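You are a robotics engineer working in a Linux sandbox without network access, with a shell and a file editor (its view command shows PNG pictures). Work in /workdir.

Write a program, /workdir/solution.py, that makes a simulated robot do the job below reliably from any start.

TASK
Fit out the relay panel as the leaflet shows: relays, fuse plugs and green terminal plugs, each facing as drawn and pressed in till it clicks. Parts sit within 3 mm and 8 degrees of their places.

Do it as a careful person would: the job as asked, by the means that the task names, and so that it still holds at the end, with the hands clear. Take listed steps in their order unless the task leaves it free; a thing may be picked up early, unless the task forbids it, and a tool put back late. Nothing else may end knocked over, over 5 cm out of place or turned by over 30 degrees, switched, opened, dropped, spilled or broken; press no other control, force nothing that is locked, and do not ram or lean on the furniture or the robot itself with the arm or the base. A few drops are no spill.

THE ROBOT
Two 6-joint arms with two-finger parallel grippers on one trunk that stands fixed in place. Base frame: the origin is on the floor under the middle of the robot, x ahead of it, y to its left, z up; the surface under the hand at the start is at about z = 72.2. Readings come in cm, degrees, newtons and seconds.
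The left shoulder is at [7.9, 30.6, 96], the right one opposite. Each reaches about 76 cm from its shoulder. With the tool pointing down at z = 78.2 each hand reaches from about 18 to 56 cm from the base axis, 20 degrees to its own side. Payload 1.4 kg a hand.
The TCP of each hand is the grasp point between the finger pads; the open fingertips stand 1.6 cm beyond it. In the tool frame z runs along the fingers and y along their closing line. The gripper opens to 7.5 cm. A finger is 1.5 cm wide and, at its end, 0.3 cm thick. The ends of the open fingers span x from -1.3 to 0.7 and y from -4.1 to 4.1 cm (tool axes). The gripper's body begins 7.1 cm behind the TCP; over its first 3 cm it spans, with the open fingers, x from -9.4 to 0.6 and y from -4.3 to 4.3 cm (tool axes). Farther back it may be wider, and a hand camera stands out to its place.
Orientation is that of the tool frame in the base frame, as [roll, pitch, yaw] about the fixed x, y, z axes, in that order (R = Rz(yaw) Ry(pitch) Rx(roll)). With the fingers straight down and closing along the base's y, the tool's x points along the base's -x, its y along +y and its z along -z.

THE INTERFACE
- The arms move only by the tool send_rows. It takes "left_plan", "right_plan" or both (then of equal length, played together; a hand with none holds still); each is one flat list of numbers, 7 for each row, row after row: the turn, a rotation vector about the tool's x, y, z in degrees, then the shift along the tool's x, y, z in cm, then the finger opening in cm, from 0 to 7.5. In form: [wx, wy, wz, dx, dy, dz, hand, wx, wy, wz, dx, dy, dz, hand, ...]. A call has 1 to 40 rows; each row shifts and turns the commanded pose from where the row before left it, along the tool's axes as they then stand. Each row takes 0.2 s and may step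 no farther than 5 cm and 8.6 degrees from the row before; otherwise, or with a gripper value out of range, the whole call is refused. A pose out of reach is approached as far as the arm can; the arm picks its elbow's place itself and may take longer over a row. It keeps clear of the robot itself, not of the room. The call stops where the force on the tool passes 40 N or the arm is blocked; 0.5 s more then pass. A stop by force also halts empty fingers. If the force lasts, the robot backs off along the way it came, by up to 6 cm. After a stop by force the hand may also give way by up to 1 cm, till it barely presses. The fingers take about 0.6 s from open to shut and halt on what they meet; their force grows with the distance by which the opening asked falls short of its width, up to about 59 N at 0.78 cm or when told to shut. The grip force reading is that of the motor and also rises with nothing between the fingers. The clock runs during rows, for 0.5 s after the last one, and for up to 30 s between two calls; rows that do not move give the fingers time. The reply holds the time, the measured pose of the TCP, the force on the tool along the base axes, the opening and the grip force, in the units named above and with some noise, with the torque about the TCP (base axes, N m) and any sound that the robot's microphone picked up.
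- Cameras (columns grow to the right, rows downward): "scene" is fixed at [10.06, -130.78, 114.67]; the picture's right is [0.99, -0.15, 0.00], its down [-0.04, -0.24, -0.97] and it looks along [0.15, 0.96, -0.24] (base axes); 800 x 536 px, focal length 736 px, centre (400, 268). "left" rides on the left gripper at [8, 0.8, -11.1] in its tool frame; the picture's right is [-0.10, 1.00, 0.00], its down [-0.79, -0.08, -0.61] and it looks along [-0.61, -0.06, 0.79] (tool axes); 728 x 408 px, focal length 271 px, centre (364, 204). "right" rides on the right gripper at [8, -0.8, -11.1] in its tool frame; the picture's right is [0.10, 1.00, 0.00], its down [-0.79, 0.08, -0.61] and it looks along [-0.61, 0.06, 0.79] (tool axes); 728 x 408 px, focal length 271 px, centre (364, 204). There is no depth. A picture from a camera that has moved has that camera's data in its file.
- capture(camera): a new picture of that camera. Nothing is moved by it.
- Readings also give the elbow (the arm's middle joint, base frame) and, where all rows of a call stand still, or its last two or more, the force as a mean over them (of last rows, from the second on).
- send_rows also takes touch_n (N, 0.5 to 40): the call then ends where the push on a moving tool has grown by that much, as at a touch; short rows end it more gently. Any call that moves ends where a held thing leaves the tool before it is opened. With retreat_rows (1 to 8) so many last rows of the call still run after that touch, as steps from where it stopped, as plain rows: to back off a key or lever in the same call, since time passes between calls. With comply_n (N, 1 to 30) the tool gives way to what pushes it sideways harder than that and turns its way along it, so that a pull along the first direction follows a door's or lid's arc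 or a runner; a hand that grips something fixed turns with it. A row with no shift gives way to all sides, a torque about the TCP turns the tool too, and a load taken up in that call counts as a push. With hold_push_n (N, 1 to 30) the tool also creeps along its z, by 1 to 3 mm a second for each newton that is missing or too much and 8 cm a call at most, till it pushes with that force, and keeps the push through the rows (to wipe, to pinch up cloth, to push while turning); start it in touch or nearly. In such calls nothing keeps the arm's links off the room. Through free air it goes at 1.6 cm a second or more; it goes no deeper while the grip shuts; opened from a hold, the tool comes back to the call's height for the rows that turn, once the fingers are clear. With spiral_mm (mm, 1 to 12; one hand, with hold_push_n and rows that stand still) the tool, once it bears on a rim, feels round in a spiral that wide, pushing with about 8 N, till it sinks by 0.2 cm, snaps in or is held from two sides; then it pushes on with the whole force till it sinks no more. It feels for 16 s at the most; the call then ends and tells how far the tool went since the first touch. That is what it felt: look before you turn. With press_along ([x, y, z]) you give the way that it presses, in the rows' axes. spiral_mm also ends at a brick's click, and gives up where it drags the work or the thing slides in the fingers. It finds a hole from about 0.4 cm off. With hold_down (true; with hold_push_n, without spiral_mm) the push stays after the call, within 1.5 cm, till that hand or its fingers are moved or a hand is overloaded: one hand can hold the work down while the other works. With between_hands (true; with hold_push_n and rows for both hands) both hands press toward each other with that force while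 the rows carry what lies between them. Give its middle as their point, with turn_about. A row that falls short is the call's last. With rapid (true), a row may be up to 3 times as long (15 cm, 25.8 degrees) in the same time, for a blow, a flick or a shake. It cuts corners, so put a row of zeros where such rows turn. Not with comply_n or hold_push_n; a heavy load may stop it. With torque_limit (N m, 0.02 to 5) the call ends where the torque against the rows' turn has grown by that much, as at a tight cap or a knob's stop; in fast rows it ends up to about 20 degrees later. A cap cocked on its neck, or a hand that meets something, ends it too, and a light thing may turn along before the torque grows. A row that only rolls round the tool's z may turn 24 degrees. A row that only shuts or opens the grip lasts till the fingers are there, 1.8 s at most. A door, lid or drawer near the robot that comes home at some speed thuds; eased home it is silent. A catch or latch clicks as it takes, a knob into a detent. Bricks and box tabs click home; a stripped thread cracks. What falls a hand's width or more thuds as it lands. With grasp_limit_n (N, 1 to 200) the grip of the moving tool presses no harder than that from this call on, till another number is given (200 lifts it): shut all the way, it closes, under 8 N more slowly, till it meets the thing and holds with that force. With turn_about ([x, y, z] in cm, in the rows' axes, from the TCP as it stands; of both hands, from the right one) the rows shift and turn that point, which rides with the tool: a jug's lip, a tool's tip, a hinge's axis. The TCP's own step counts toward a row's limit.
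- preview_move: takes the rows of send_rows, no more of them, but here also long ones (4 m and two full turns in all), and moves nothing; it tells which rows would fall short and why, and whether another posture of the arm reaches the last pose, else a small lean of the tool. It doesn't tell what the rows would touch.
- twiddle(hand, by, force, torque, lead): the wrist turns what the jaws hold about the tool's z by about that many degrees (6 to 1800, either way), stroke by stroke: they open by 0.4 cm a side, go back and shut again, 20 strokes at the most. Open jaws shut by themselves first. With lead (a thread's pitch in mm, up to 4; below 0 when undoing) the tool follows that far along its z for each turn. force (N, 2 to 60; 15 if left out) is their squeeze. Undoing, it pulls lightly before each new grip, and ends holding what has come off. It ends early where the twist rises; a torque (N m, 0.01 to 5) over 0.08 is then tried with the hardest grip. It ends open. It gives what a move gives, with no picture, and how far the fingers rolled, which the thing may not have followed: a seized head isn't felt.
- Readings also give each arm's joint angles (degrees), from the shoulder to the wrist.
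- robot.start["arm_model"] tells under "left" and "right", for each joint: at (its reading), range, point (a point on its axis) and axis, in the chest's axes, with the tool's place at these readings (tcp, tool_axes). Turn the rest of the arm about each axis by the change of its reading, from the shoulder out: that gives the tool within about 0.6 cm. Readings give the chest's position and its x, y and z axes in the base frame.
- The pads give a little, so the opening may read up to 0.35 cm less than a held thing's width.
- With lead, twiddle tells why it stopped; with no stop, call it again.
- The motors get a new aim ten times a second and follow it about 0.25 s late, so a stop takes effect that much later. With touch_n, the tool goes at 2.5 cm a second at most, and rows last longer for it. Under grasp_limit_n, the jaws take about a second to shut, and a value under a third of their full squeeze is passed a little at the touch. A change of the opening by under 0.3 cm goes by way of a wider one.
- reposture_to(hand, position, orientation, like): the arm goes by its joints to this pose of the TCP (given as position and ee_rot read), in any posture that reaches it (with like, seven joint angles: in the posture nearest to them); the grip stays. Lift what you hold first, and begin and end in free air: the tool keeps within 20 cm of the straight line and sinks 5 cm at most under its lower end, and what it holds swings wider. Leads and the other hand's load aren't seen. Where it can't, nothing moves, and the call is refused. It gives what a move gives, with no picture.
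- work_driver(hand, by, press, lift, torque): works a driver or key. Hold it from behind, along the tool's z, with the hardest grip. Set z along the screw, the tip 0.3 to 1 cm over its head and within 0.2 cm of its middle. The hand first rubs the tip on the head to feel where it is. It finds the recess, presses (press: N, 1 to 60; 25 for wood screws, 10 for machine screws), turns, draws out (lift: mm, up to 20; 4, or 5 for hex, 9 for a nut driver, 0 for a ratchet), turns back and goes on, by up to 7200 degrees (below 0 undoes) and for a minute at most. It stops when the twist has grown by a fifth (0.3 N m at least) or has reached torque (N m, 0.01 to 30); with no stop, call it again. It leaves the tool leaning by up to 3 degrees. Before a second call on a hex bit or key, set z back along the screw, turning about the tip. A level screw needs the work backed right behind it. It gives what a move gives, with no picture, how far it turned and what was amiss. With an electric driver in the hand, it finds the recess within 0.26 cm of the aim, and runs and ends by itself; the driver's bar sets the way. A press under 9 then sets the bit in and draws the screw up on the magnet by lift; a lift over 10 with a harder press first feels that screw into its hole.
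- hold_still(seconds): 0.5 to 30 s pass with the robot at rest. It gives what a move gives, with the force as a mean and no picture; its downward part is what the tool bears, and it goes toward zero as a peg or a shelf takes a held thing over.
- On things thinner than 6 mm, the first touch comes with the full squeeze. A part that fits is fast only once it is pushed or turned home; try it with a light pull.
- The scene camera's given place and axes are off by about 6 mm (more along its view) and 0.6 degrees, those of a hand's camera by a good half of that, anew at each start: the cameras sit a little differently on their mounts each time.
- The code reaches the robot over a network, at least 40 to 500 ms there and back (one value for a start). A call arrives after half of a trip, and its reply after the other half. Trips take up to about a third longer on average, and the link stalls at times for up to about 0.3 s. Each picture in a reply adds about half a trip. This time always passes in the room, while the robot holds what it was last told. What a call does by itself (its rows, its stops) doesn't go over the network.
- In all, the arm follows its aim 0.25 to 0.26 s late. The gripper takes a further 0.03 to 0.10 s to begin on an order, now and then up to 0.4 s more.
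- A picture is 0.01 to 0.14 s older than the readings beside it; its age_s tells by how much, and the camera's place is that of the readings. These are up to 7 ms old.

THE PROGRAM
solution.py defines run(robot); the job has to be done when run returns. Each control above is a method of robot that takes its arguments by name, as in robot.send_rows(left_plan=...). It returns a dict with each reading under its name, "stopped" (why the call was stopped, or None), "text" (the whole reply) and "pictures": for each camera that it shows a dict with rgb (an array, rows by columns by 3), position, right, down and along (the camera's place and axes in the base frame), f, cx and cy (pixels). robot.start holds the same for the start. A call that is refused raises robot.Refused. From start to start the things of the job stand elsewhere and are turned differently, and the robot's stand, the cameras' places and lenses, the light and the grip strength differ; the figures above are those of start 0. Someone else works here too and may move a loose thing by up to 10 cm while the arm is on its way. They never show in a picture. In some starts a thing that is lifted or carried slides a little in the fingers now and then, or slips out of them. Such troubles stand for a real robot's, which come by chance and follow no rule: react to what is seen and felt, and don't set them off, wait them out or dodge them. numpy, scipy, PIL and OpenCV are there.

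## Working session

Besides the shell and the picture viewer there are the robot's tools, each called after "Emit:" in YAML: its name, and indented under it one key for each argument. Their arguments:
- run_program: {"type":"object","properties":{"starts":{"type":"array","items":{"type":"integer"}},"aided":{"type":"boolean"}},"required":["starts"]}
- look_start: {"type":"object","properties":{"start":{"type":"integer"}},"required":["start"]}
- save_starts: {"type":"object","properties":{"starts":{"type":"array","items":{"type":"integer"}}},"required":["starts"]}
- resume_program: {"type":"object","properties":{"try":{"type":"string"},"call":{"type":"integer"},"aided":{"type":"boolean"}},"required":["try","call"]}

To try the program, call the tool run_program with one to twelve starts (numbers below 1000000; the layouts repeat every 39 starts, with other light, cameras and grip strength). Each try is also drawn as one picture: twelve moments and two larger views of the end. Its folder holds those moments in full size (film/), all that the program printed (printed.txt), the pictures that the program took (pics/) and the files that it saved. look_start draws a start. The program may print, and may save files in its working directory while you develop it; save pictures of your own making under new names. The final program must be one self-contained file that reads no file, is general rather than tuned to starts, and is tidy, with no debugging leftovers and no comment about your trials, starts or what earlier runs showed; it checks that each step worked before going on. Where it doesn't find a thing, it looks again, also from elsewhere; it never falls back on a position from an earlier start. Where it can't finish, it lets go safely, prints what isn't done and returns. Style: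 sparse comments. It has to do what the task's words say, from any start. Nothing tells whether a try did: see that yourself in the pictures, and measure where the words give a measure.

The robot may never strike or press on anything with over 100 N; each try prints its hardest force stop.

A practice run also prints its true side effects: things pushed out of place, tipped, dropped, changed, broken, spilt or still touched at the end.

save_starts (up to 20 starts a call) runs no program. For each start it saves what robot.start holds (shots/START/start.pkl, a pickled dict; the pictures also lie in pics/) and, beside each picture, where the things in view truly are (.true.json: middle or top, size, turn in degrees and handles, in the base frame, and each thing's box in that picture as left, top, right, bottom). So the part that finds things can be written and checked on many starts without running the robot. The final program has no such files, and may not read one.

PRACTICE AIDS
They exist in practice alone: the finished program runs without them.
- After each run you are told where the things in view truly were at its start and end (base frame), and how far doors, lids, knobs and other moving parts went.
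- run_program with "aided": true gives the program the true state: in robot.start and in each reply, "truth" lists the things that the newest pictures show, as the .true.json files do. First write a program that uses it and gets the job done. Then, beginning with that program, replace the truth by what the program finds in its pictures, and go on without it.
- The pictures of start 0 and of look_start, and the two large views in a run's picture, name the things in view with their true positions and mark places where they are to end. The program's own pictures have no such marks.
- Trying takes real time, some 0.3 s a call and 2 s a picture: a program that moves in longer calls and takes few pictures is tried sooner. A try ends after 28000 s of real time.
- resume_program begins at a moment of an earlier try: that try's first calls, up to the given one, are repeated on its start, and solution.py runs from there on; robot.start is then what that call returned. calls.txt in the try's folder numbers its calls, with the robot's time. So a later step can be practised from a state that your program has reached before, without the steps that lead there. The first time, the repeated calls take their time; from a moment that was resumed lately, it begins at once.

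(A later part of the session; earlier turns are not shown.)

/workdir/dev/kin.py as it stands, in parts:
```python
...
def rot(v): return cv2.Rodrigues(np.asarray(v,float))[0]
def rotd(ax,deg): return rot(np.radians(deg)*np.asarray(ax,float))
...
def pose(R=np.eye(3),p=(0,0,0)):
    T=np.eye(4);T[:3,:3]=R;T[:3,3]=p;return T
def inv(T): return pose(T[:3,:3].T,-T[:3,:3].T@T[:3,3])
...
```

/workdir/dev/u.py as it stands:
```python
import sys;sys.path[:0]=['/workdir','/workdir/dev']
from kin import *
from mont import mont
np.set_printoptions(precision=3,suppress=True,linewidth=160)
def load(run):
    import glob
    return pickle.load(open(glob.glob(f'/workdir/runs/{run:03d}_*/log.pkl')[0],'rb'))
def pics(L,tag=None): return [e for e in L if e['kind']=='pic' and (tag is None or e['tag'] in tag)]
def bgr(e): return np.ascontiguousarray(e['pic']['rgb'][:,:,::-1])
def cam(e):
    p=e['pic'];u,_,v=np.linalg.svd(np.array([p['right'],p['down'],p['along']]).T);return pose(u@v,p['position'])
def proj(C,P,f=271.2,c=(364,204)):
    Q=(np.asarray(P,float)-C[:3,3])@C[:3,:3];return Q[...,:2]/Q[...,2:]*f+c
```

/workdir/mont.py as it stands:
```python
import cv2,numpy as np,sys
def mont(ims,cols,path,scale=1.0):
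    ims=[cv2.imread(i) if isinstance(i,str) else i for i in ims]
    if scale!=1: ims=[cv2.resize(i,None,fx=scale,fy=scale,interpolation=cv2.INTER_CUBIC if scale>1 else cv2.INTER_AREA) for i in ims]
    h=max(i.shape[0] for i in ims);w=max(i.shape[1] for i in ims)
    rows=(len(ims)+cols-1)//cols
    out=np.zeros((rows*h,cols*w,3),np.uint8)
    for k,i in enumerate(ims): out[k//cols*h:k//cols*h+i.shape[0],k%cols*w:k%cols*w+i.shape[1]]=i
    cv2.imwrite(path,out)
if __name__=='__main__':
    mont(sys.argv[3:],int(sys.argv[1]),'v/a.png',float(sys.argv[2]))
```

View /workdir/v/a.png

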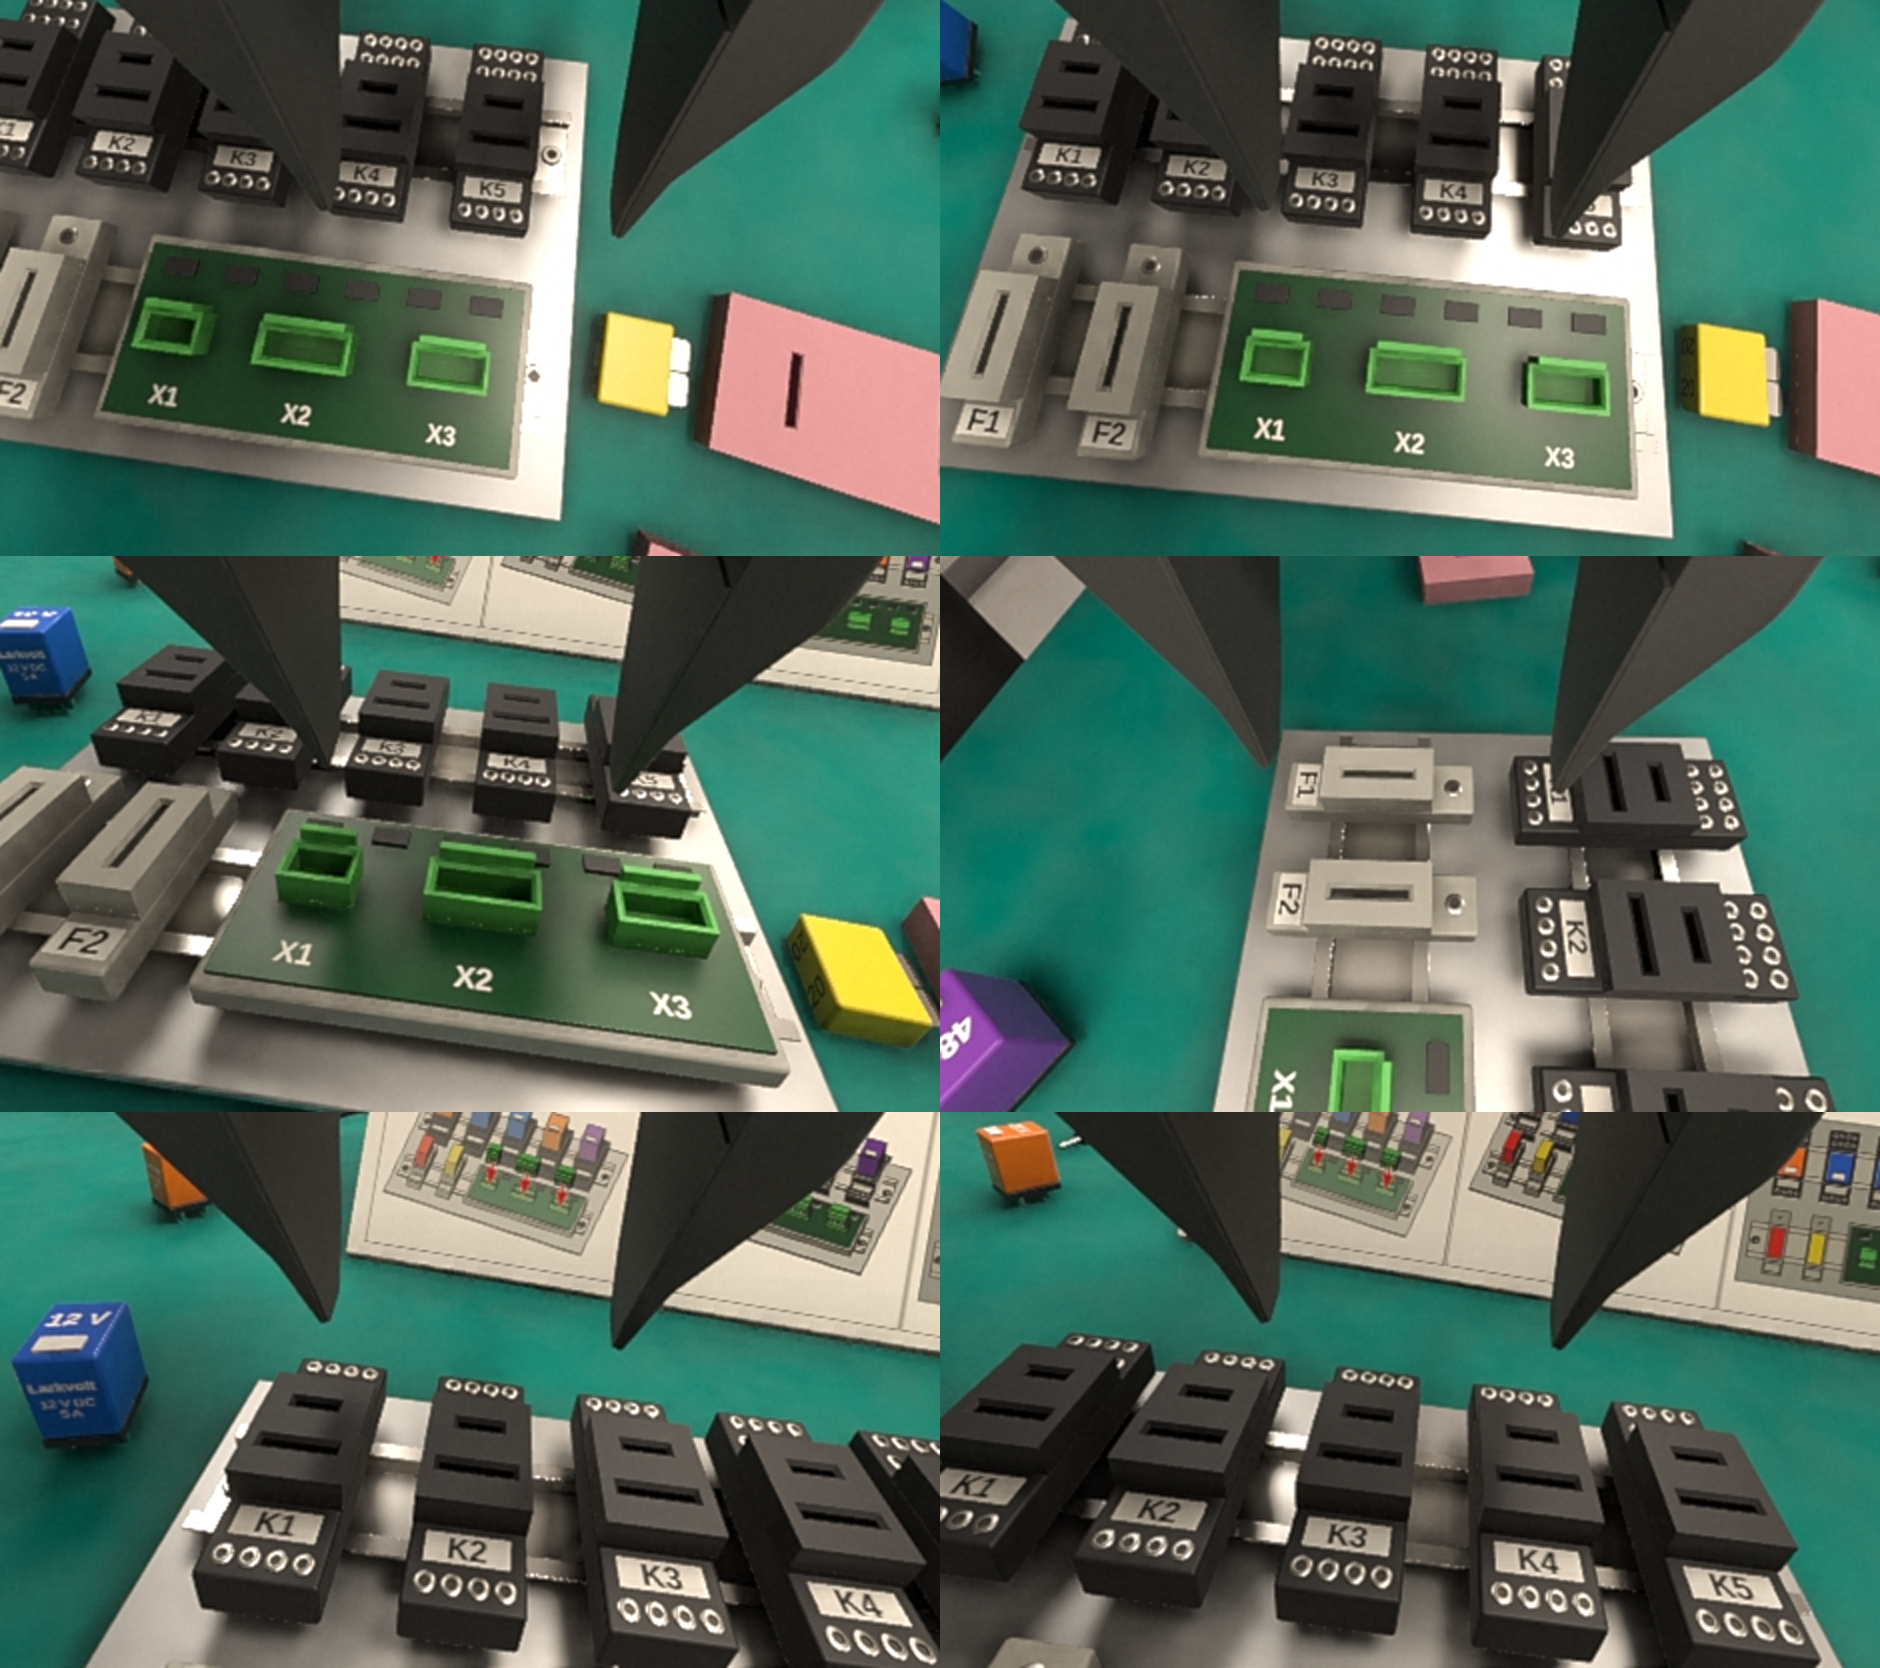

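View /workdir/v/b.png

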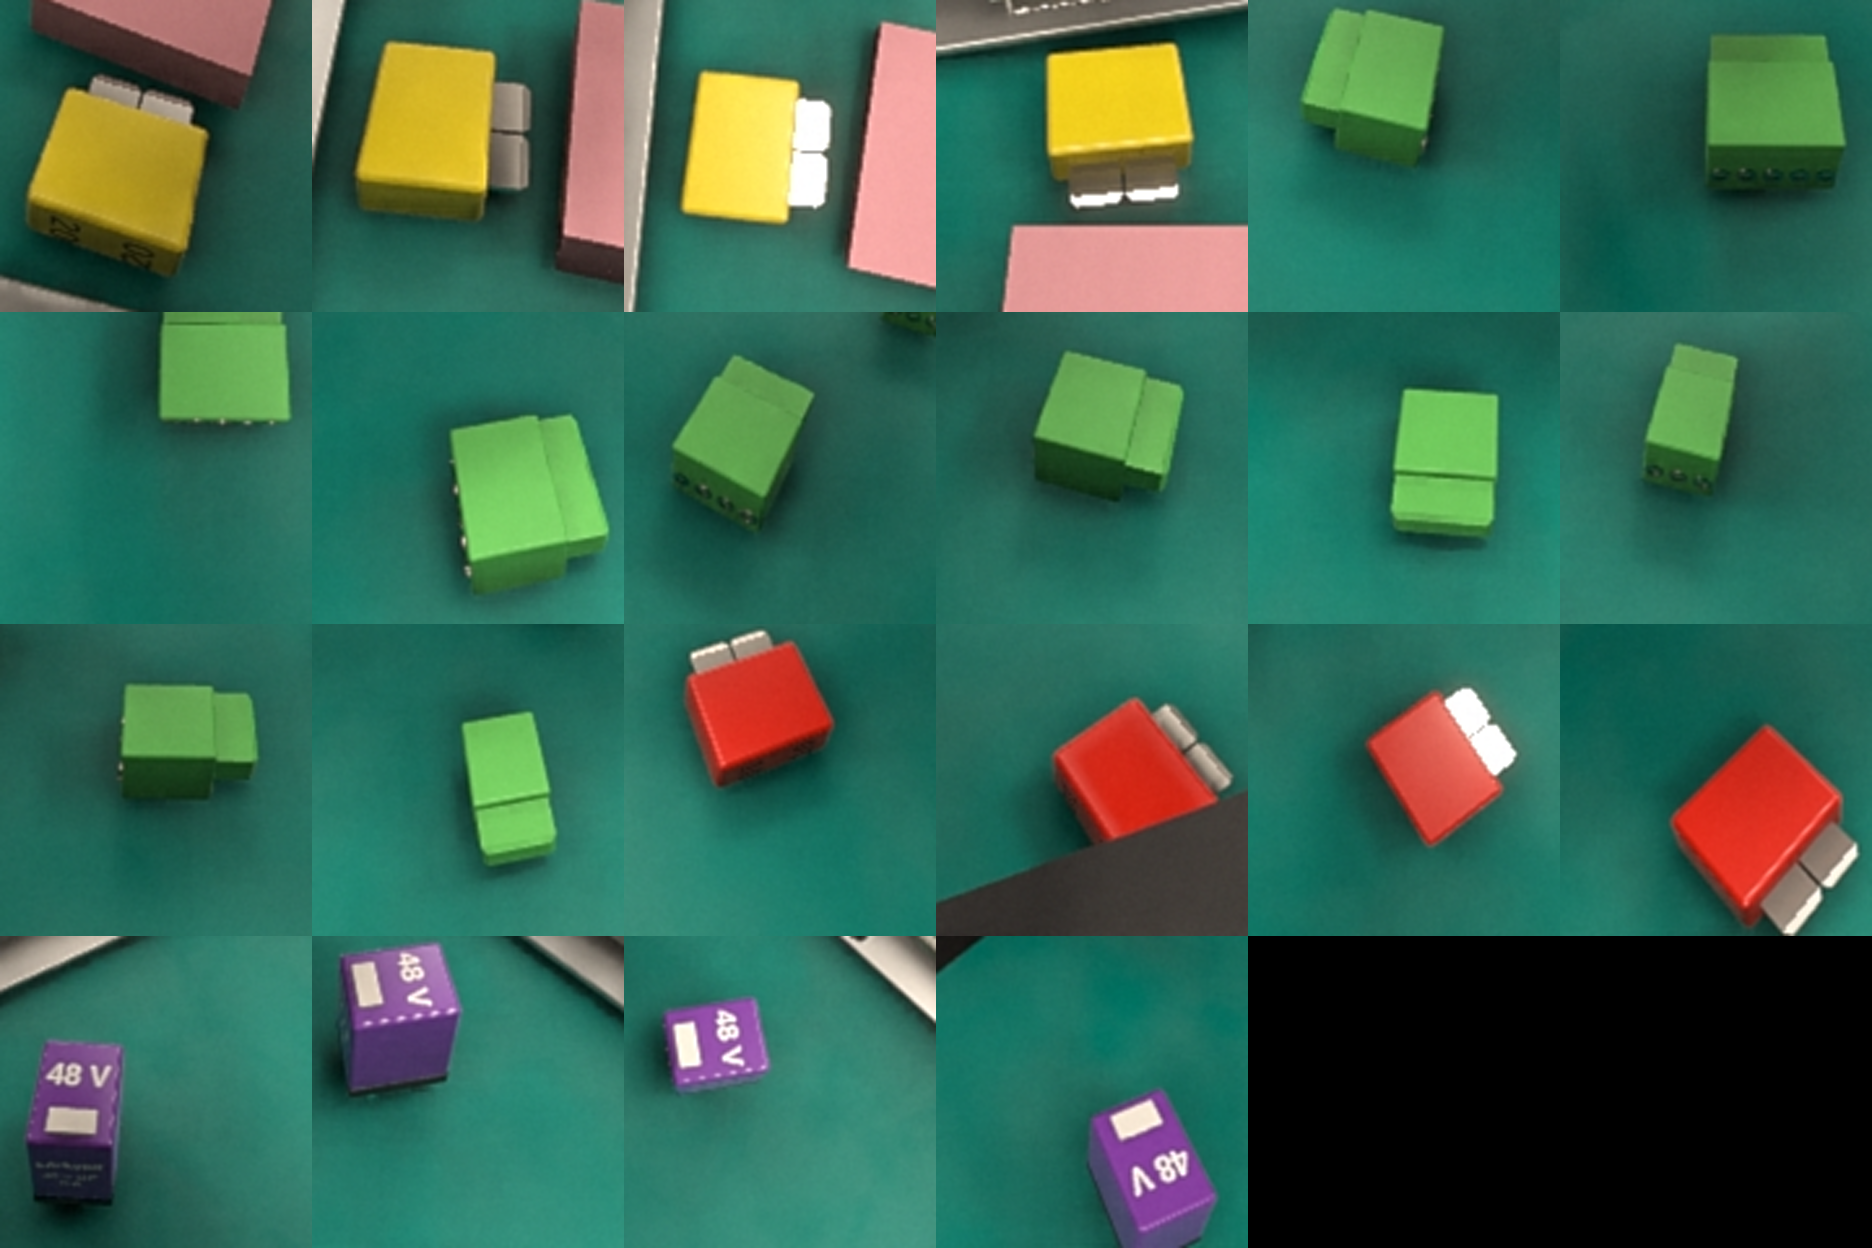

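View /workdir/v/c.png

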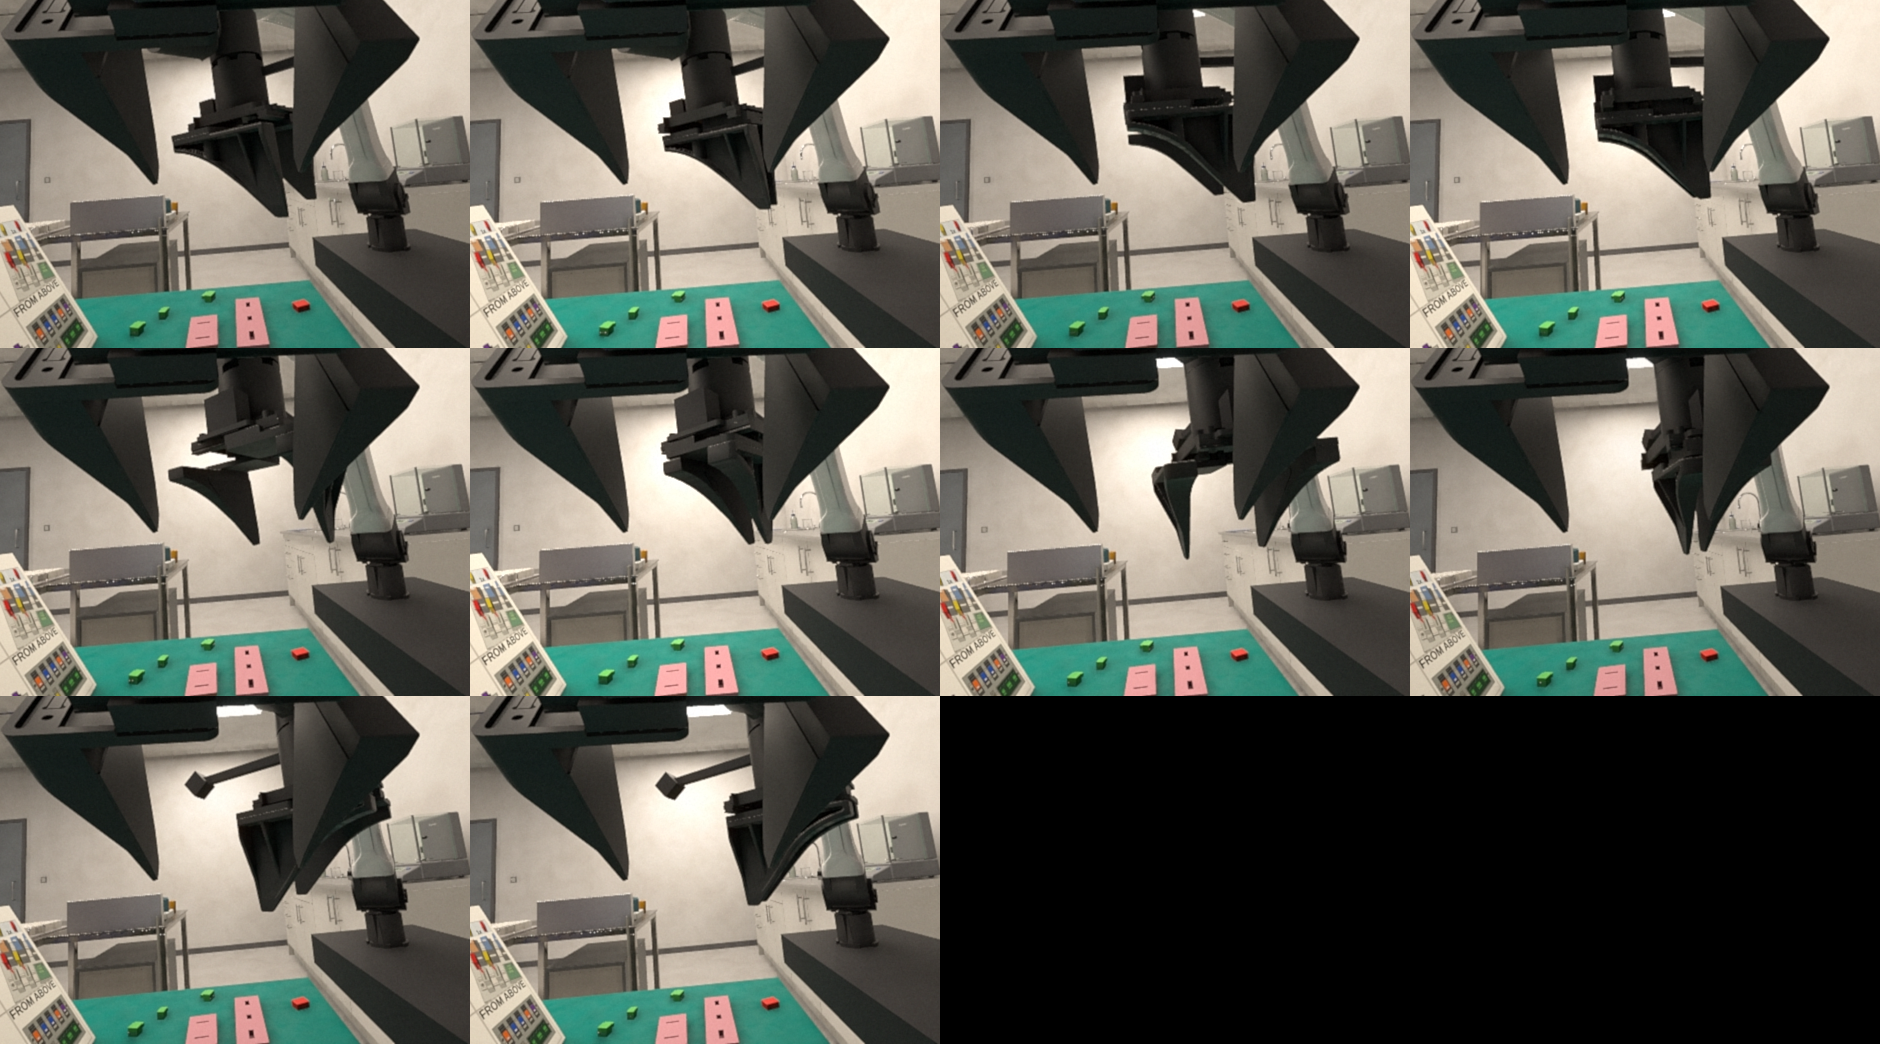

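```bash
cd /workdir; cat > dev/sfm.py <<'E'
from u import *
from scipy.optimize import least_squares
from scipy.sparse import lil_matrix
L=load(4)
E=[e for e in pics(L,['panel','close']) if e['h']=='right']
sift=cv2.SIFT_create(contrastThreshold=0.015)
med=np.median([bgr(e) for e in E],0);sd=np.std([bgr(e).astype(float).mean(2) for e in E],0)
mask=cv2.erode((sd>22).astype(np.uint8),np.ones((9,9)))
F=[]
for e in E:
    k,d=sift.detectAndCompute(cv2.cvtColor(bgr(e),6),mask)
    F.append((np.array([p.pt for p in k])+0.25,d))
C=[cam(e) for e in E]
K=np.array([[271.2,0,364],[0,271.2,204],[0,0,1]])
def back(C,uv,z):
    d=np.c_[(uv-[364,204])/271.2,np.ones(len(uv))]@C[:3,:3].T
    return C[:3,3]+d*((z-C[2,3])/d[:,2:])
par={}
def find(a):
    while par.setdefault(a,a)!=a:a=par[a]
    return a
G=[back(C[i],F[i][0],74) for i in range(len(E))]
for i in range(len(E)):
  for j in range(i):
    D=np.linalg.norm(G[i][:,None]-G[j][None],axis=2)
    m=((D<3)&(np.linalg.norm(G[i][:,:2]-[40,-9],axis=1)<25)[:,None]).astype(np.uint8)
    ms=[a[0] for a in cv2.BFMatcher().knnMatch(F[i][1],F[j][1],2,m) if len(a)==2 and a[0].distance<.65*a[1].distance and a[0].distance<230]
    if len(ms)<20: continue
    a=F[i][0][[x.queryIdx for x in ms]];b=F[j][0][[x.trainIdx for x in ms]]
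    _,inl=cv2.findEssentialMat(a,b,K,cv2.RANSAC,.999,0.7)
    if inl.sum()<18: continue
    for x,o in zip(ms,inl.ravel()):
        if o: par[find((i,x.queryIdx))]=find((j,x.trainIdx))
tr={}
for a in list(par): tr.setdefault(find(a),[]).append(a)
tr=[t for t in tr.values() if len(t)>=3 and len({i for i,_ in t})==len(t)]
ci=np.array([i for t in tr for i,_ in t]);pi=np.array([n for n,t in enumerate(tr) for _ in t]);uv=np.array([F[i][0][k] for t in tr for i,k in t])
print(len(tr),np.bincount(ci))
P0=np.array([np.mean([G[i][k] for i,k in t],0) for t in tr]);n=len(E);C=np.array(C)
def cams(x):
    c=x[:6*n].reshape(n,6);return Rot.from_rotvec(c[:,:3]).as_matrix()@C[:,:3,:3],C[:,:3,3]+c[:,3:]
def res(x):
    R,t=cams(x);P=x[6*n:].reshape(-1,3)
    Q=np.einsum('nji,nj->ni',R[ci],P[pi]-t[ci])
    return np.r_[(Q[:,:2]/Q[:,2:]*271.2+[364,204]-uv).ravel(),(x[:6*n].reshape(n,6)*[3,3,3,.3,.3,.3]).ravel()]
x=np.r_[np.zeros(6*n),P0.ravel()]
import scipy.sparse as sp,scipy.sparse.linalg as sl
m=len(ci)
for it in range(40):
    r=res(x);rows=[];cols=[];vals=[]
    for k in range(9):
        y=x.copy()
        if k<6:y[k:6*n:6]+=1e-5
        else:y[6*n+k-6::3]+=1e-5
        d=(res(y)-r)/1e-5
        rows.append(np.arange(2*m));cols.append(np.repeat(ci*6+k if k<6 else 6*n+pi*3+k-6,2));vals.append(d[:2*m])
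        if k<6: rows.append(2*m+np.arange(k,6*n,6));cols.append(np.arange(k,6*n,6));vals.append(d[2*m+k::6])
    J=sp.csr_matrix((np.concatenate(vals),(np.concatenate(rows),np.concatenate(cols))))
    s=max(.5,20*.8**it);e=np.linalg.norm(r[:2*m].reshape(-1,2),axis=1)
    w=np.r_[np.repeat(1/(1+(e/s)**2),2),np.ones(6*n)]
    H=J.T@sp.diags(w)@J
    x-=sl.spsolve((H+sp.eye(len(x))*.05).tocsc(),J.T@(w*r))
print(np.median(e),(e<1).mean())
R,t=cams(x)
print(np.c_[np.degrees(x[:6*n].reshape(n,6)[:,:3]),x[:6*n].reshape(n,6)[:,3:],np.bincount(ci,e<1)])
pickle.dump([pose(a,b) for a,b in zip(R,t)],open('dev/sfm.pkl','wb'))
E
time python3 dev/sfm.py
```

```text
319 [ 82  30  94  60 112 115  49  77  98  14  44  20 102  24  78  35   7  42  15  38  29  12  35  80  18  13  57  16]
0.16896911650184965 0.9276504297994269
[[ -0.388   1.006   0.684  -0.068  -0.073   0.153  73.   ]
 [ -0.894   0.74   -0.071  -0.187  -0.278  -0.798  29.   ]
 [  0.303   0.79    0.845  -0.158  -0.133   0.072  86.   ]
 [  0.072   1.192   0.387  -0.013  -0.341  -0.342  57.   ]
 [ -0.6     0.413   0.424   0.129  -0.144   0.529 103.   ]
 [ -1.066   0.137   0.404   0.121  -0.092   0.258 107.   ]
 [ -0.215   1.322   0.334  -0.386  -0.07   -0.594  44.   ]
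 [ -0.685  -0.11    0.257  -0.313  -0.349  -0.036  74.   ]
 [  0.542   1.433   0.967   0.311   0.199   0.205  92.   ]
 [  0.075   1.222  -0.266  -0.237   0.201  -0.903  13.   ]
 [ -0.802   0.58    0.328  -0.067   0.012  -0.304  40.   ]
 [  0.532   2.209   0.143  -0.047   0.252  -0.502  14.   ]
 [ -0.008   1.027   0.63    0.372   0.051   0.359  98.   ]
 [ -0.699   0.916  -0.254  -0.099   0.04   -0.613  21.   ]
 [ -1.446  -0.078   0.297   0.031  -0.055   0.103  70.   ]
 [  0.108   1.284   0.573  -0.146  -0.015  -0.345  31.   ]
 [ -2.011  -0.942  -0.87   -0.079   0.177  -0.583   7.   ]
 [ -2.015  -1.012   0.136   0.229  -0.061   0.555  41.   ]
 [ -0.713   0.301   0.604   0.047  -0.117  -0.202  15.   ]
 [ -1.299   0.283  -0.062   0.028   0.153   0.002  33.   ]
 [ -2.057  -0.412   0.28    0.218   0.11    0.822  28.   ]
 [ -0.71    0.848   0.594   0.066   0.024   0.175  12.   ]
 [ -0.749   0.942  -0.086  -0.073   0.233  -0.164  35.   ]
 [ -1.428   0.204   0.274   0.189   0.009   0.503  78.   ]
 [ -0.067   1.314   0.602  -0.05    0.074   0.07   13.   ]
 [  0.298   1.866   0.604  -0.056   0.208  -0.373  12.   ]
 [ -0.805   0.799   0.256   0.04    0.008   0.125  55.   ]
 [  0.782   5.303  -0.034   0.772   0.246   0.333  14.   ]]
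real	0m27.809s
user	0m26.108s
sys	0m2.375s
```

```bash
cd /workdir; cat > dev/al.py <<'E'
from u import *
from scipy.optimize import least_squares
from scipy.ndimage import map_coordinates as mc
L=load(4)
E=[e for e in pics(L,['panel','close']) if e['h']=='right']
C=pickle.load(open('dev/sfm.pkl','rb'))
T0=pose(rotd(Z,-77),(39.9,-9,72.2))
t=np.linspace(-.95,.95,30)
P=np.r_[np.c_[t*12.5,t*0-8.5],np.c_[t*12.5,t*0+8.5],np.c_[t*0-12.5,t*8.5],np.c_[t*0+12.5,t*8.5]];P=np.c_[P,np.full(120,.15)]
N=np.repeat([[0,-1,0],[0,1,0],[-1,0,0],[1,0,0]],30,0)
def camp(x,i):
    T=inv(T0@pose(rot(x[:3]),x[3:6]))@C[i];T[:3,3]*=1+x[6];return T
S=[]
for e in E:
    a=e['pic']['rgb'].astype(float);S.append(a)
x=np.zeros(7)
for rad in (25,25,12,6,3,3):
    obs=[]
    for i in range(len(E)):
        c=camp(x,i);p=proj(c,P);tn=proj(c,P+np.cross(N,Z)*.01)-p;n=np.c_[tn[:,1],-tn[:,0]];n/=np.linalg.norm(n,axis=1)[:,None]
        n*=np.sign(((proj(c,P+N*.01)-p)*n).sum(1))[:,None]
        s=np.arange(-rad,rad+.1,.25);q=p[:,None]+n[:,None]*s[:,None]-.5
        r,g=[mc(S[i][...,k],[q[...,1],q[...,0]],order=1) for k in (0,1)]
        d=(r[:,:-4]-r[:,4:]);d[:,:-8]*=(g[:,12:]>1.8*r[:,12:]);d[:,-8:]=0;k=d.argmax(1);ok=(d.max(1)>15)&(g.min(1)>0)
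        obs.append((ok,n,p+n*s[k+2][:,None]))
    f=lambda x:np.concatenate([((proj(camp(x,i),P)-o[2])*o[1]).sum(1)[o[0]] for i,o in enumerate(obs)])
    x=least_squares(f,x,loss='cauchy',f_scale=rad/6).x;print(x,np.median(abs(f(x))),len(f(x)))
Cp=[camp(x,i) for i in range(len(E))]
pickle.dump(Cp,open('dev/camp.pkl','wb'))
# plane sweep for heights
def ortho(i,z,x0,x1,y0,y1,s):
    gx,gy=np.meshgrid(np.arange(x0,x1,1/s),np.arange(y1,y0,-1/s))
    uv=(proj(Cp[i],np.dstack([gx,gy,gx*0+z]))-.5).astype(np.float32)
    return cv2.remap(S[i].astype(np.float32),uv[...,0],uv[...,1],cv2.INTER_CUBIC,borderValue=(np.nan,)*3)
for name,b in dict(Klabel=(-.8,.8,.3,2.2),X2=(3.5,5.5,-7,-5.5),F2=(-6.6,-5.4,-7.2,-6),Kslots=(-1,1,3,5.6),Fslot=(-6.5,-5.5,-5.8,-2.5),hdr=(3,6,-4.8,-3.6),Kback=(-1,1,6.4,8)).items():
    sc=[]
    zs=np.arange(1,4.6,.05)
    for z in zs:
        v=np.array([ortho(i,z,*b,20).mean(2).ravel() for i in range(len(E))]);v=v[~np.isnan(v).any(1)]
        v-=v.mean(1)[:,None];v/=np.linalg.norm(v,axis=1)[:,None];sc.append((np.maximum(v@v.T,0)**2).mean())
    print(name,zs[np.argmax(sc)].round(2),max(sc).round(2))
pickle.dump(0,open('/tmp/x','wb'))
E
python3 dev/al.py
```

```text
[ 0.056  0.043 -0.    -1.429  0.159  0.354 -0.015] 0.5924955627122044 1408
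[ 0.059  0.046 -0.001 -1.394  0.151  0.428 -0.014] 0.6240267525903753 1656
[ 0.047  0.044 -0.001 -1.413  0.18   0.306 -0.017] 0.3286343259893807 1597
[ 0.045  0.044 -0.001 -1.416  0.187  0.285 -0.018] 0.28483989725197373 1513
[ 0.044  0.044 -0.001 -1.414  0.19   0.281 -0.018] 0.2587179167611101 1387
[ 0.044  0.045 -0.001 -1.413  0.189  0.283 -0.018] 0.2508311329494352 1378
Klabel 2.4 0.57
X2 1.95 0.63
F2 2.1 0.37
Kslots 3.35 0.54
Fslot 3.2 0.46
hdr 2.95 0.42
Kback 2.4 0.22
```

```bash
cd /workdir; cat > dev/orth.py <<'E'
from u import *
import warnings;warnings.simplefilter('ignore')
L=load(4)
E=[e for e in pics(L,['panel','close']) if e['h']=='right']
Cp=pickle.load(open('dev/camp.pkl','rb'))
def ortho(i,z,x0,x1,y0,y1,s):
    gx,gy=np.meshgrid(np.arange(x0,x1,1/s),np.arange(y1,y0,-1/s))
    uv=(proj(Cp[i],np.dstack([gx,gy,gx*0+z]))-.5).astype(np.float32)
    a=bgr(E[i]).astype(np.float32);a[165:]=np.nan
    return cv2.remap(a,uv[...,0],uv[...,1],cv2.INTER_CUBIC,borderValue=(np.nan,)*3)
def show(z,b,s=60,gam=.6):
    im=np.nanmedian([ortho(i,z,*b,s) for i in range(len(E))],0)
    im=(255*(np.clip(np.nan_to_num(im),0,255)/255)**gam).astype(np.uint8)
    for x in range(int(b[0]),int(b[1])+1):
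        cv2.putText(im,str(x),(int((x-b[0])*s)-6,12),0,.45,(0,0,255))
        for y in range(int(b[2]),int(b[3])+1):
            cv2.drawMarker(im,(round((x-b[0])*s),round((b[3]-y)*s)),(0,0,255),0,7)
            cv2.putText(im,str(y),(0,int((b[3]-y)*s)+4),0,.45,(0,0,255))
    return im
if __name__=='__main__':
    mont([show(2.4,(-13,13,0,9)),np.vstack([show(3.35,(-13,13,2,6.5)),show(3.1,(-13,13,-6.5,-2))]),show(1.95,(-13,13,-8.5,0))],1,'v/a.png')
E
python3 dev/orth.py
```

```text
(no output)
```

View /workdir/v/a.png

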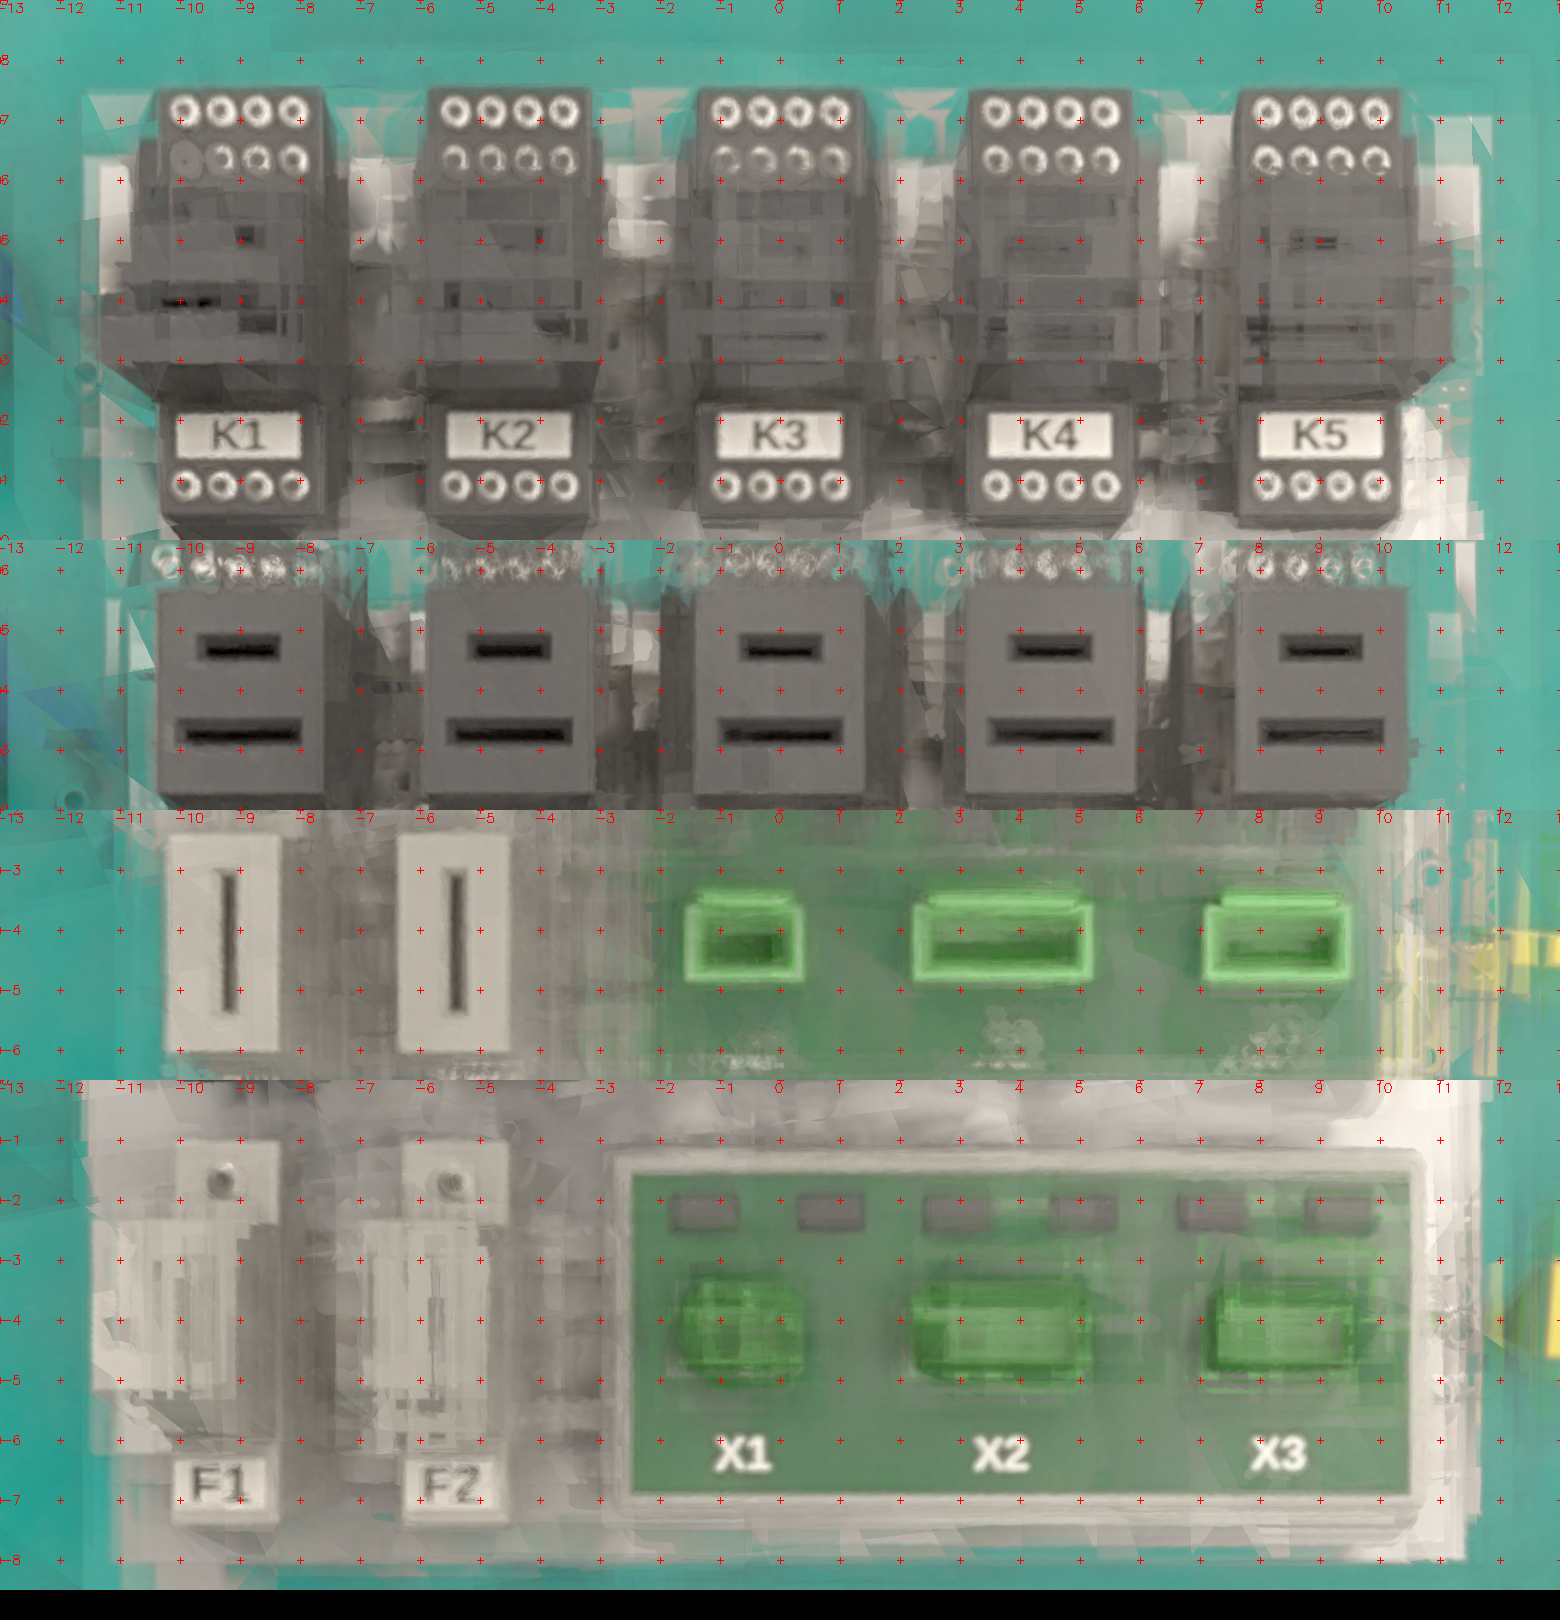

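```bash
cd /workdir; cat > dev/edge.py <<'E'
from u import *
COL=dict(mat=(25,120,105),plate=(170,165,160),black=(50,48,48),hole=(12,12,12),white=(225,220,210),grey=(150,148,138),slot=(50,48,45),pcb=(45,85,48),green=(85,175,75),chip=(60,60,60))
MIX=np.array([[.3,.45,.15],[.7,-.7,0],[0,-.5,.5]],np.float32)
NAMES=list(COL);FEAT=np.array([COL[n] for n in NAMES])@MIX.T
def edge_samples(B,step):
    out=[]
    for i,b in enumerate(B):
        size=b[1]-b[0]
        for a in range(3):
            if size[a]<.3: continue
            n=max(1,int(size[a]/step));u,v=(a+1)%3,(a+2)%3
            for su in ((0,1) if size[u]>.05 else (1,)):
                for sv in ((0,1) if size[v]>.05 else (1,)):
                    for t in (np.arange(n)+.5)/n:
                        f=np.zeros(3);f[a],f[u],f[v]=t,su,sv;out.append((i,a,*f))
    out=np.array(out);return out[:,0].astype(int),np.eye(3)[out[:,1].astype(int)],out[:,2:]
def cast(B,o,d):
    with np.errstate(all='ignore'):
        iv=(1/d).astype(np.float32);near=None
        for k in range(3):
            a=np.outer(iv[:,k],(B[:,0,k]-o[k]).astype(np.float32));b=np.outer(iv[:,k],(B[:,1,k]-o[k]).astype(np.float32))
            lo,hi=np.minimum(a,b),np.maximum(a,b)
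            near,far=(lo,hi) if near is None else (np.maximum(near,lo),np.minimum(far,hi))
    near[(near>far)|(near<0)]=np.inf;i=near.argmin(1);t=near[np.arange(len(d)),i]
    return np.where(np.isfinite(t),i,-1),t
def rays(C,uv): return np.c_[(uv-[364,204])/271.2,np.ones(len(uv))]@C[:3,:3].T
def visible(B,M,S,C,mask):
    bi,D,F=S;P=B[bi,0]+F*(B[bi,1]-B[bi,0]);uv=proj(C,P)
    ok=((P-C[:3,3])@C[:3,2]>2)&(uv>4).all(1)&(uv<[724,404]).all(1);k=np.flatnonzero(ok)
    k=k[mask[uv[k,1].astype(int),uv[k,0].astype(int)]>0]
    k=k[cast(B,C[:3,3],P[k]-C[:3,3])[1]>.999]
    t=proj(C,P[k]+D[k]*.01)-uv[k];n=np.c_[t[:,1],-t[:,0]];n/=np.linalg.norm(n,axis=1)[:,None]
    M=np.r_[M,0]
    a,b=[M[cast(B,C[:3,3],rays(C,uv[k]+n*s))[0]] for s in(-.15,.15)]
    a2,b2=[M[cast(B,C[:3,3],rays(C,uv[k]+n*s))[0]] for s in(-1.8,1.8)]
    g=(a!=b)&(a==a2)&(b==b2);c=FEAT[b[g]]-FEAT[a[g]]
    return k[g],P[k[g]],n[g],c/np.linalg.norm(c,axis=1)[:,None]
def search(feat,uv,n,c,rad):
    s=np.arange(-rad-1.5,rad+1.6,.5);q=(uv[:,None]+n[:,None]*s[:,None]-.5).astype(np.float32)
    tt=np.c_[-n[:,1],n[:,0]].astype(np.float32)[:,None]
    v=sum(cv2.remap(feat,q+tt*o,None,cv2.INTER_CUBIC,borderMode=cv2.BORDER_REPLICATE) for o in(-1,0,1))/3
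    v=np.einsum('nsc,nc->ns',v,c);g=v[:,4:]+v[:,3:-1]-v[:,1:-3]-v[:,:-4];s=s[3:-3]
    m=g[:,1:-1];pk=(m>=g[:,:-2])&(m>=g[:,2:])
    k=(m*pk*np.exp(-.5*(s/rad)**2)).argmax(1);r=np.arange(len(k));a,b,d=g[r,k],g[r,k+1],g[r,k+2]
    off=s[k]+.25*(a-d)/np.minimum(a-2*b+d,-1e-6)
    return uv+n*off[:,None].clip(-rad,rad),np.clip(b*pk[r,k]/50,0,1)*(b>10)
E
cat > dev/ba.py <<'E'
from edge import *
import scipy.linalg
p0=dict(kbx=1.35,kby=3.55,kz0=.9,kz1=2.35,ktx=1.4,kty=1.7,kz2=3.35,ky=4,kp=4.5,lx=1.05,ly0=1.35,ly1=2.15,s1=1.05,s2=.7,sy=.7,sw=.22,
f1=-9.2,f2=-5.4,fy=-4.2,fbx=.9,fby=3.2,fz1=2.1,ftx=.9,fty=1.8,fz2=3.15,fsx=.15,fsy=1.2,cx0=-2.7,cx1=10.7,cy=2.9,cz0=1.1,cz1=1.8,px0=-2.5,px1=10.5,py=2.65,pz=1.95,
h1=-.6,h2=3.7,h3=8.3,hy=-4.2,hw=.25,hd=.62,hz=2.95,ly=.7,lz=3.5,lw=0,plz=.15)
keys=list(p0)
def model(x):
    class p:pass
    for k,v in zip(keys,x):setattr(p,k,v)
    B=[]
    def box(m,cx,hx,y0,y1,z0,z1):B.append((NAMES.index(m),[[cx-hx,y0,z0],[cx+hx,y1,z1]]))
    box('plate',0,12.5,-8.5,8.5,0,p.plz)
    for i in range(-2,3):
        c=i*p.kp
        box('black',c,p.kbx,p.ky-p.kby,p.ky+p.kby,p.kz0,p.kz1);box('black',c,p.ktx,p.ky-p.kty,p.ky+p.kty,p.kz1,p.kz2)
        box('white',c,p.lx,p.ly0,p.ly1,p.kz1,p.kz1+.01)
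        box('hole',c,p.s1,p.ky-p.sy-p.sw,p.ky-p.sy+p.sw,p.kz2,p.kz2+.005);box('hole',c,p.s2,p.ky+p.sy-p.sw,p.ky+p.sy+p.sw,p.kz2,p.kz2+.005)
    for c in(p.f1,p.f2):
        box('grey',c,p.fbx,p.fy-p.fby,p.fy+p.fby,p.kz0,p.fz1);box('grey',c,p.ftx,p.fy-p.fty,p.fy+p.fty,p.fz1,p.fz2);box('slot',c,p.fsx,p.fy-p.fsy,p.fy+p.fsy,p.fz2,p.fz2+.005)
    box('grey',(p.cx0+p.cx1)/2,(p.cx1-p.cx0)/2,p.fy-p.cy,p.fy+p.cy,p.cz0,p.cz1);box('pcb',(p.px0+p.px1)/2,(p.px1-p.px0)/2,p.fy-p.py,p.fy+p.py,p.cz1,p.pz)
    for c,n in((p.h1,3),(p.h2,5),(p.h3,4)):
        box('green',c,n*.254+p.hw,p.hy-p.hd,p.hy+p.hd,p.pz,p.hz);box('green',c,n*.254+p.lw,p.hy+p.ly-.15,p.hy+p.ly,p.hz,p.lz)
    return np.array([b for _,b in B]),np.array([m if NAMES[m]!='grey' else 1 for m,_ in B])
if __name__=='__main__':
    L=load(4);E=[e for e in pics(L,['panel','close']) if e['h']=='right'];Cp=pickle.load(open('dev/camp.pkl','rb'))
    sd=np.std([bgr(e).astype(float).mean(2) for e in E],0);mask=cv2.erode(cv2.morphologyEx((sd>20).astype(np.uint8),cv2.MORPH_CLOSE,np.ones((5,5))),np.ones((9,9)));mask[:150]=1
    Ft=[e['pic']['rgb'].astype(np.float32)@MIX.T for e in E]
    x=np.array(list(p0.values()),float);x0=x.copy();S=edge_samples(model(x)[0],.3);n=len(E);m=len(x)
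    pts=lambda B:B[S[0],0]+S[2]*(B[S[0],1]-B[S[0],0])
    for it,rad in enumerate((8,6,4,4,3,3,2,2,2,2)):
        B,M=model(x);dP=np.array([(pts(model(x+d*1e-3)[0])-pts(B))/1e-3 for d in np.eye(m)])
        H=np.zeros((m+6*n,)*2);g=np.zeros(m+6*n);rs=[];dbg=[]
        for i in range(n):
            C=Cp[i];k,P,nn,c=visible(B,M,S,C,mask);uv=proj(C,P);o,w=search(Ft[i],uv,nn,c,rad)
            r=((uv-o)*nn).sum(1);w=w/(1+(r/(rad/4))**2);rs.append(np.median(abs(r[w>0])));dbg.append((uv,o,w))
            Jp=np.array([((proj(C,P+d*1e-4)-uv)*nn).sum(1)/1e-4 for d in np.eye(3)]).T
            J=np.c_[np.einsum('mnk,nk->nm',dP[:,k],Jp),np.cross(P,Jp),Jp];ix=np.r_[:m,m+6*i:m+6*i+6]
            H[np.ix_(ix,ix)]+=J.T@(J*w[:,None]);g[ix]+=J.T@(w*r)
        lam=np.full(m,1e7 if it<3 else 300);lam[-1]=1e8;H[:m,:m]+=np.diag(lam);g[:m]+=lam*(x-x0)
        d=-np.linalg.solve(H,g);x+=d[:m]
        Cp=[inv(pose(rot(e[:3]),e[3:]))@C for C,e in zip(Cp,d[m:].reshape(n,6))]
        print(rad,np.mean(rs).round(3),np.max(rs).round(3))
    print({k:round(float(v),3) for k,v in zip(keys,x)})
    pickle.dump((Cp,x),open('dev/camp2.pkl','wb'))
    ims=[]
    for i in (13,17):
        im=cv2.resize(bgr(E[i]),None,fx=3,fy=3,interpolation=cv2.INTER_CUBIC)
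        for p,o,w in zip(*dbg[i]): cv2.circle(im,tuple(np.round((p*3-.5)*16).astype(int)),24,(0,255,255) if w>.3 else (0,0,255),-1,16,4)
        ims.append(im[:750,300:1900])
    mont(ims,1,'v/a.png')
E
time python3 dev/ba.py
```

```text
8 0.517 1.881
6 0.332 0.782
4 0.294 0.478
4 0.283 0.388
3 0.163 0.256
3 0.151 0.215
2 0.145 0.202
2 0.14 0.2
2 0.139 0.198
2 0.139 0.198
{'kbx': 1.368, 'kby': 3.568, 'kz0': 0.961, 'kz1': 2.364, 'ktx': 1.395, 'kty': 1.707, 'kz2': 3.371, 'ky': 3.988, 'kp': 4.508, 'lx': 1.023, 'ly0': 1.363, 'ly1': 2.114, 's1': 1.055, 's2': 0.702, 'sy': 0.702, 'sw': 0.223, 'f1': -9.213, 'f2': -5.402, 'fy': -4.235, 'fbx': 0.868, 'fby': 3.165, 'fz1': 2.048, 'ftx': 1.067, 'fty': 1.84, 'fz2': 3.034, 'fsx': 0.118, 'fsy': 1.15, 'cx0': -2.7, 'cx1': 10.706, 'cy': 2.913, 'cz0': 1.1, 'cz1': 1.745, 'px0': -2.498, 'px1': 10.517, 'py': 2.701, 'pz': 1.874, 'h1': -0.603, 'h2': 3.707, 'h3': 8.315, 'hy': -4.248, 'hw': 0.203, 'hd': 0.613, 'hz': 2.987, 'ly': 0.857, 'lz': 3.346, 'lw': -0.017, 'plz': 0.15}
real	0m2.931s
user	0m4.856s
sys	0m0.240s
```

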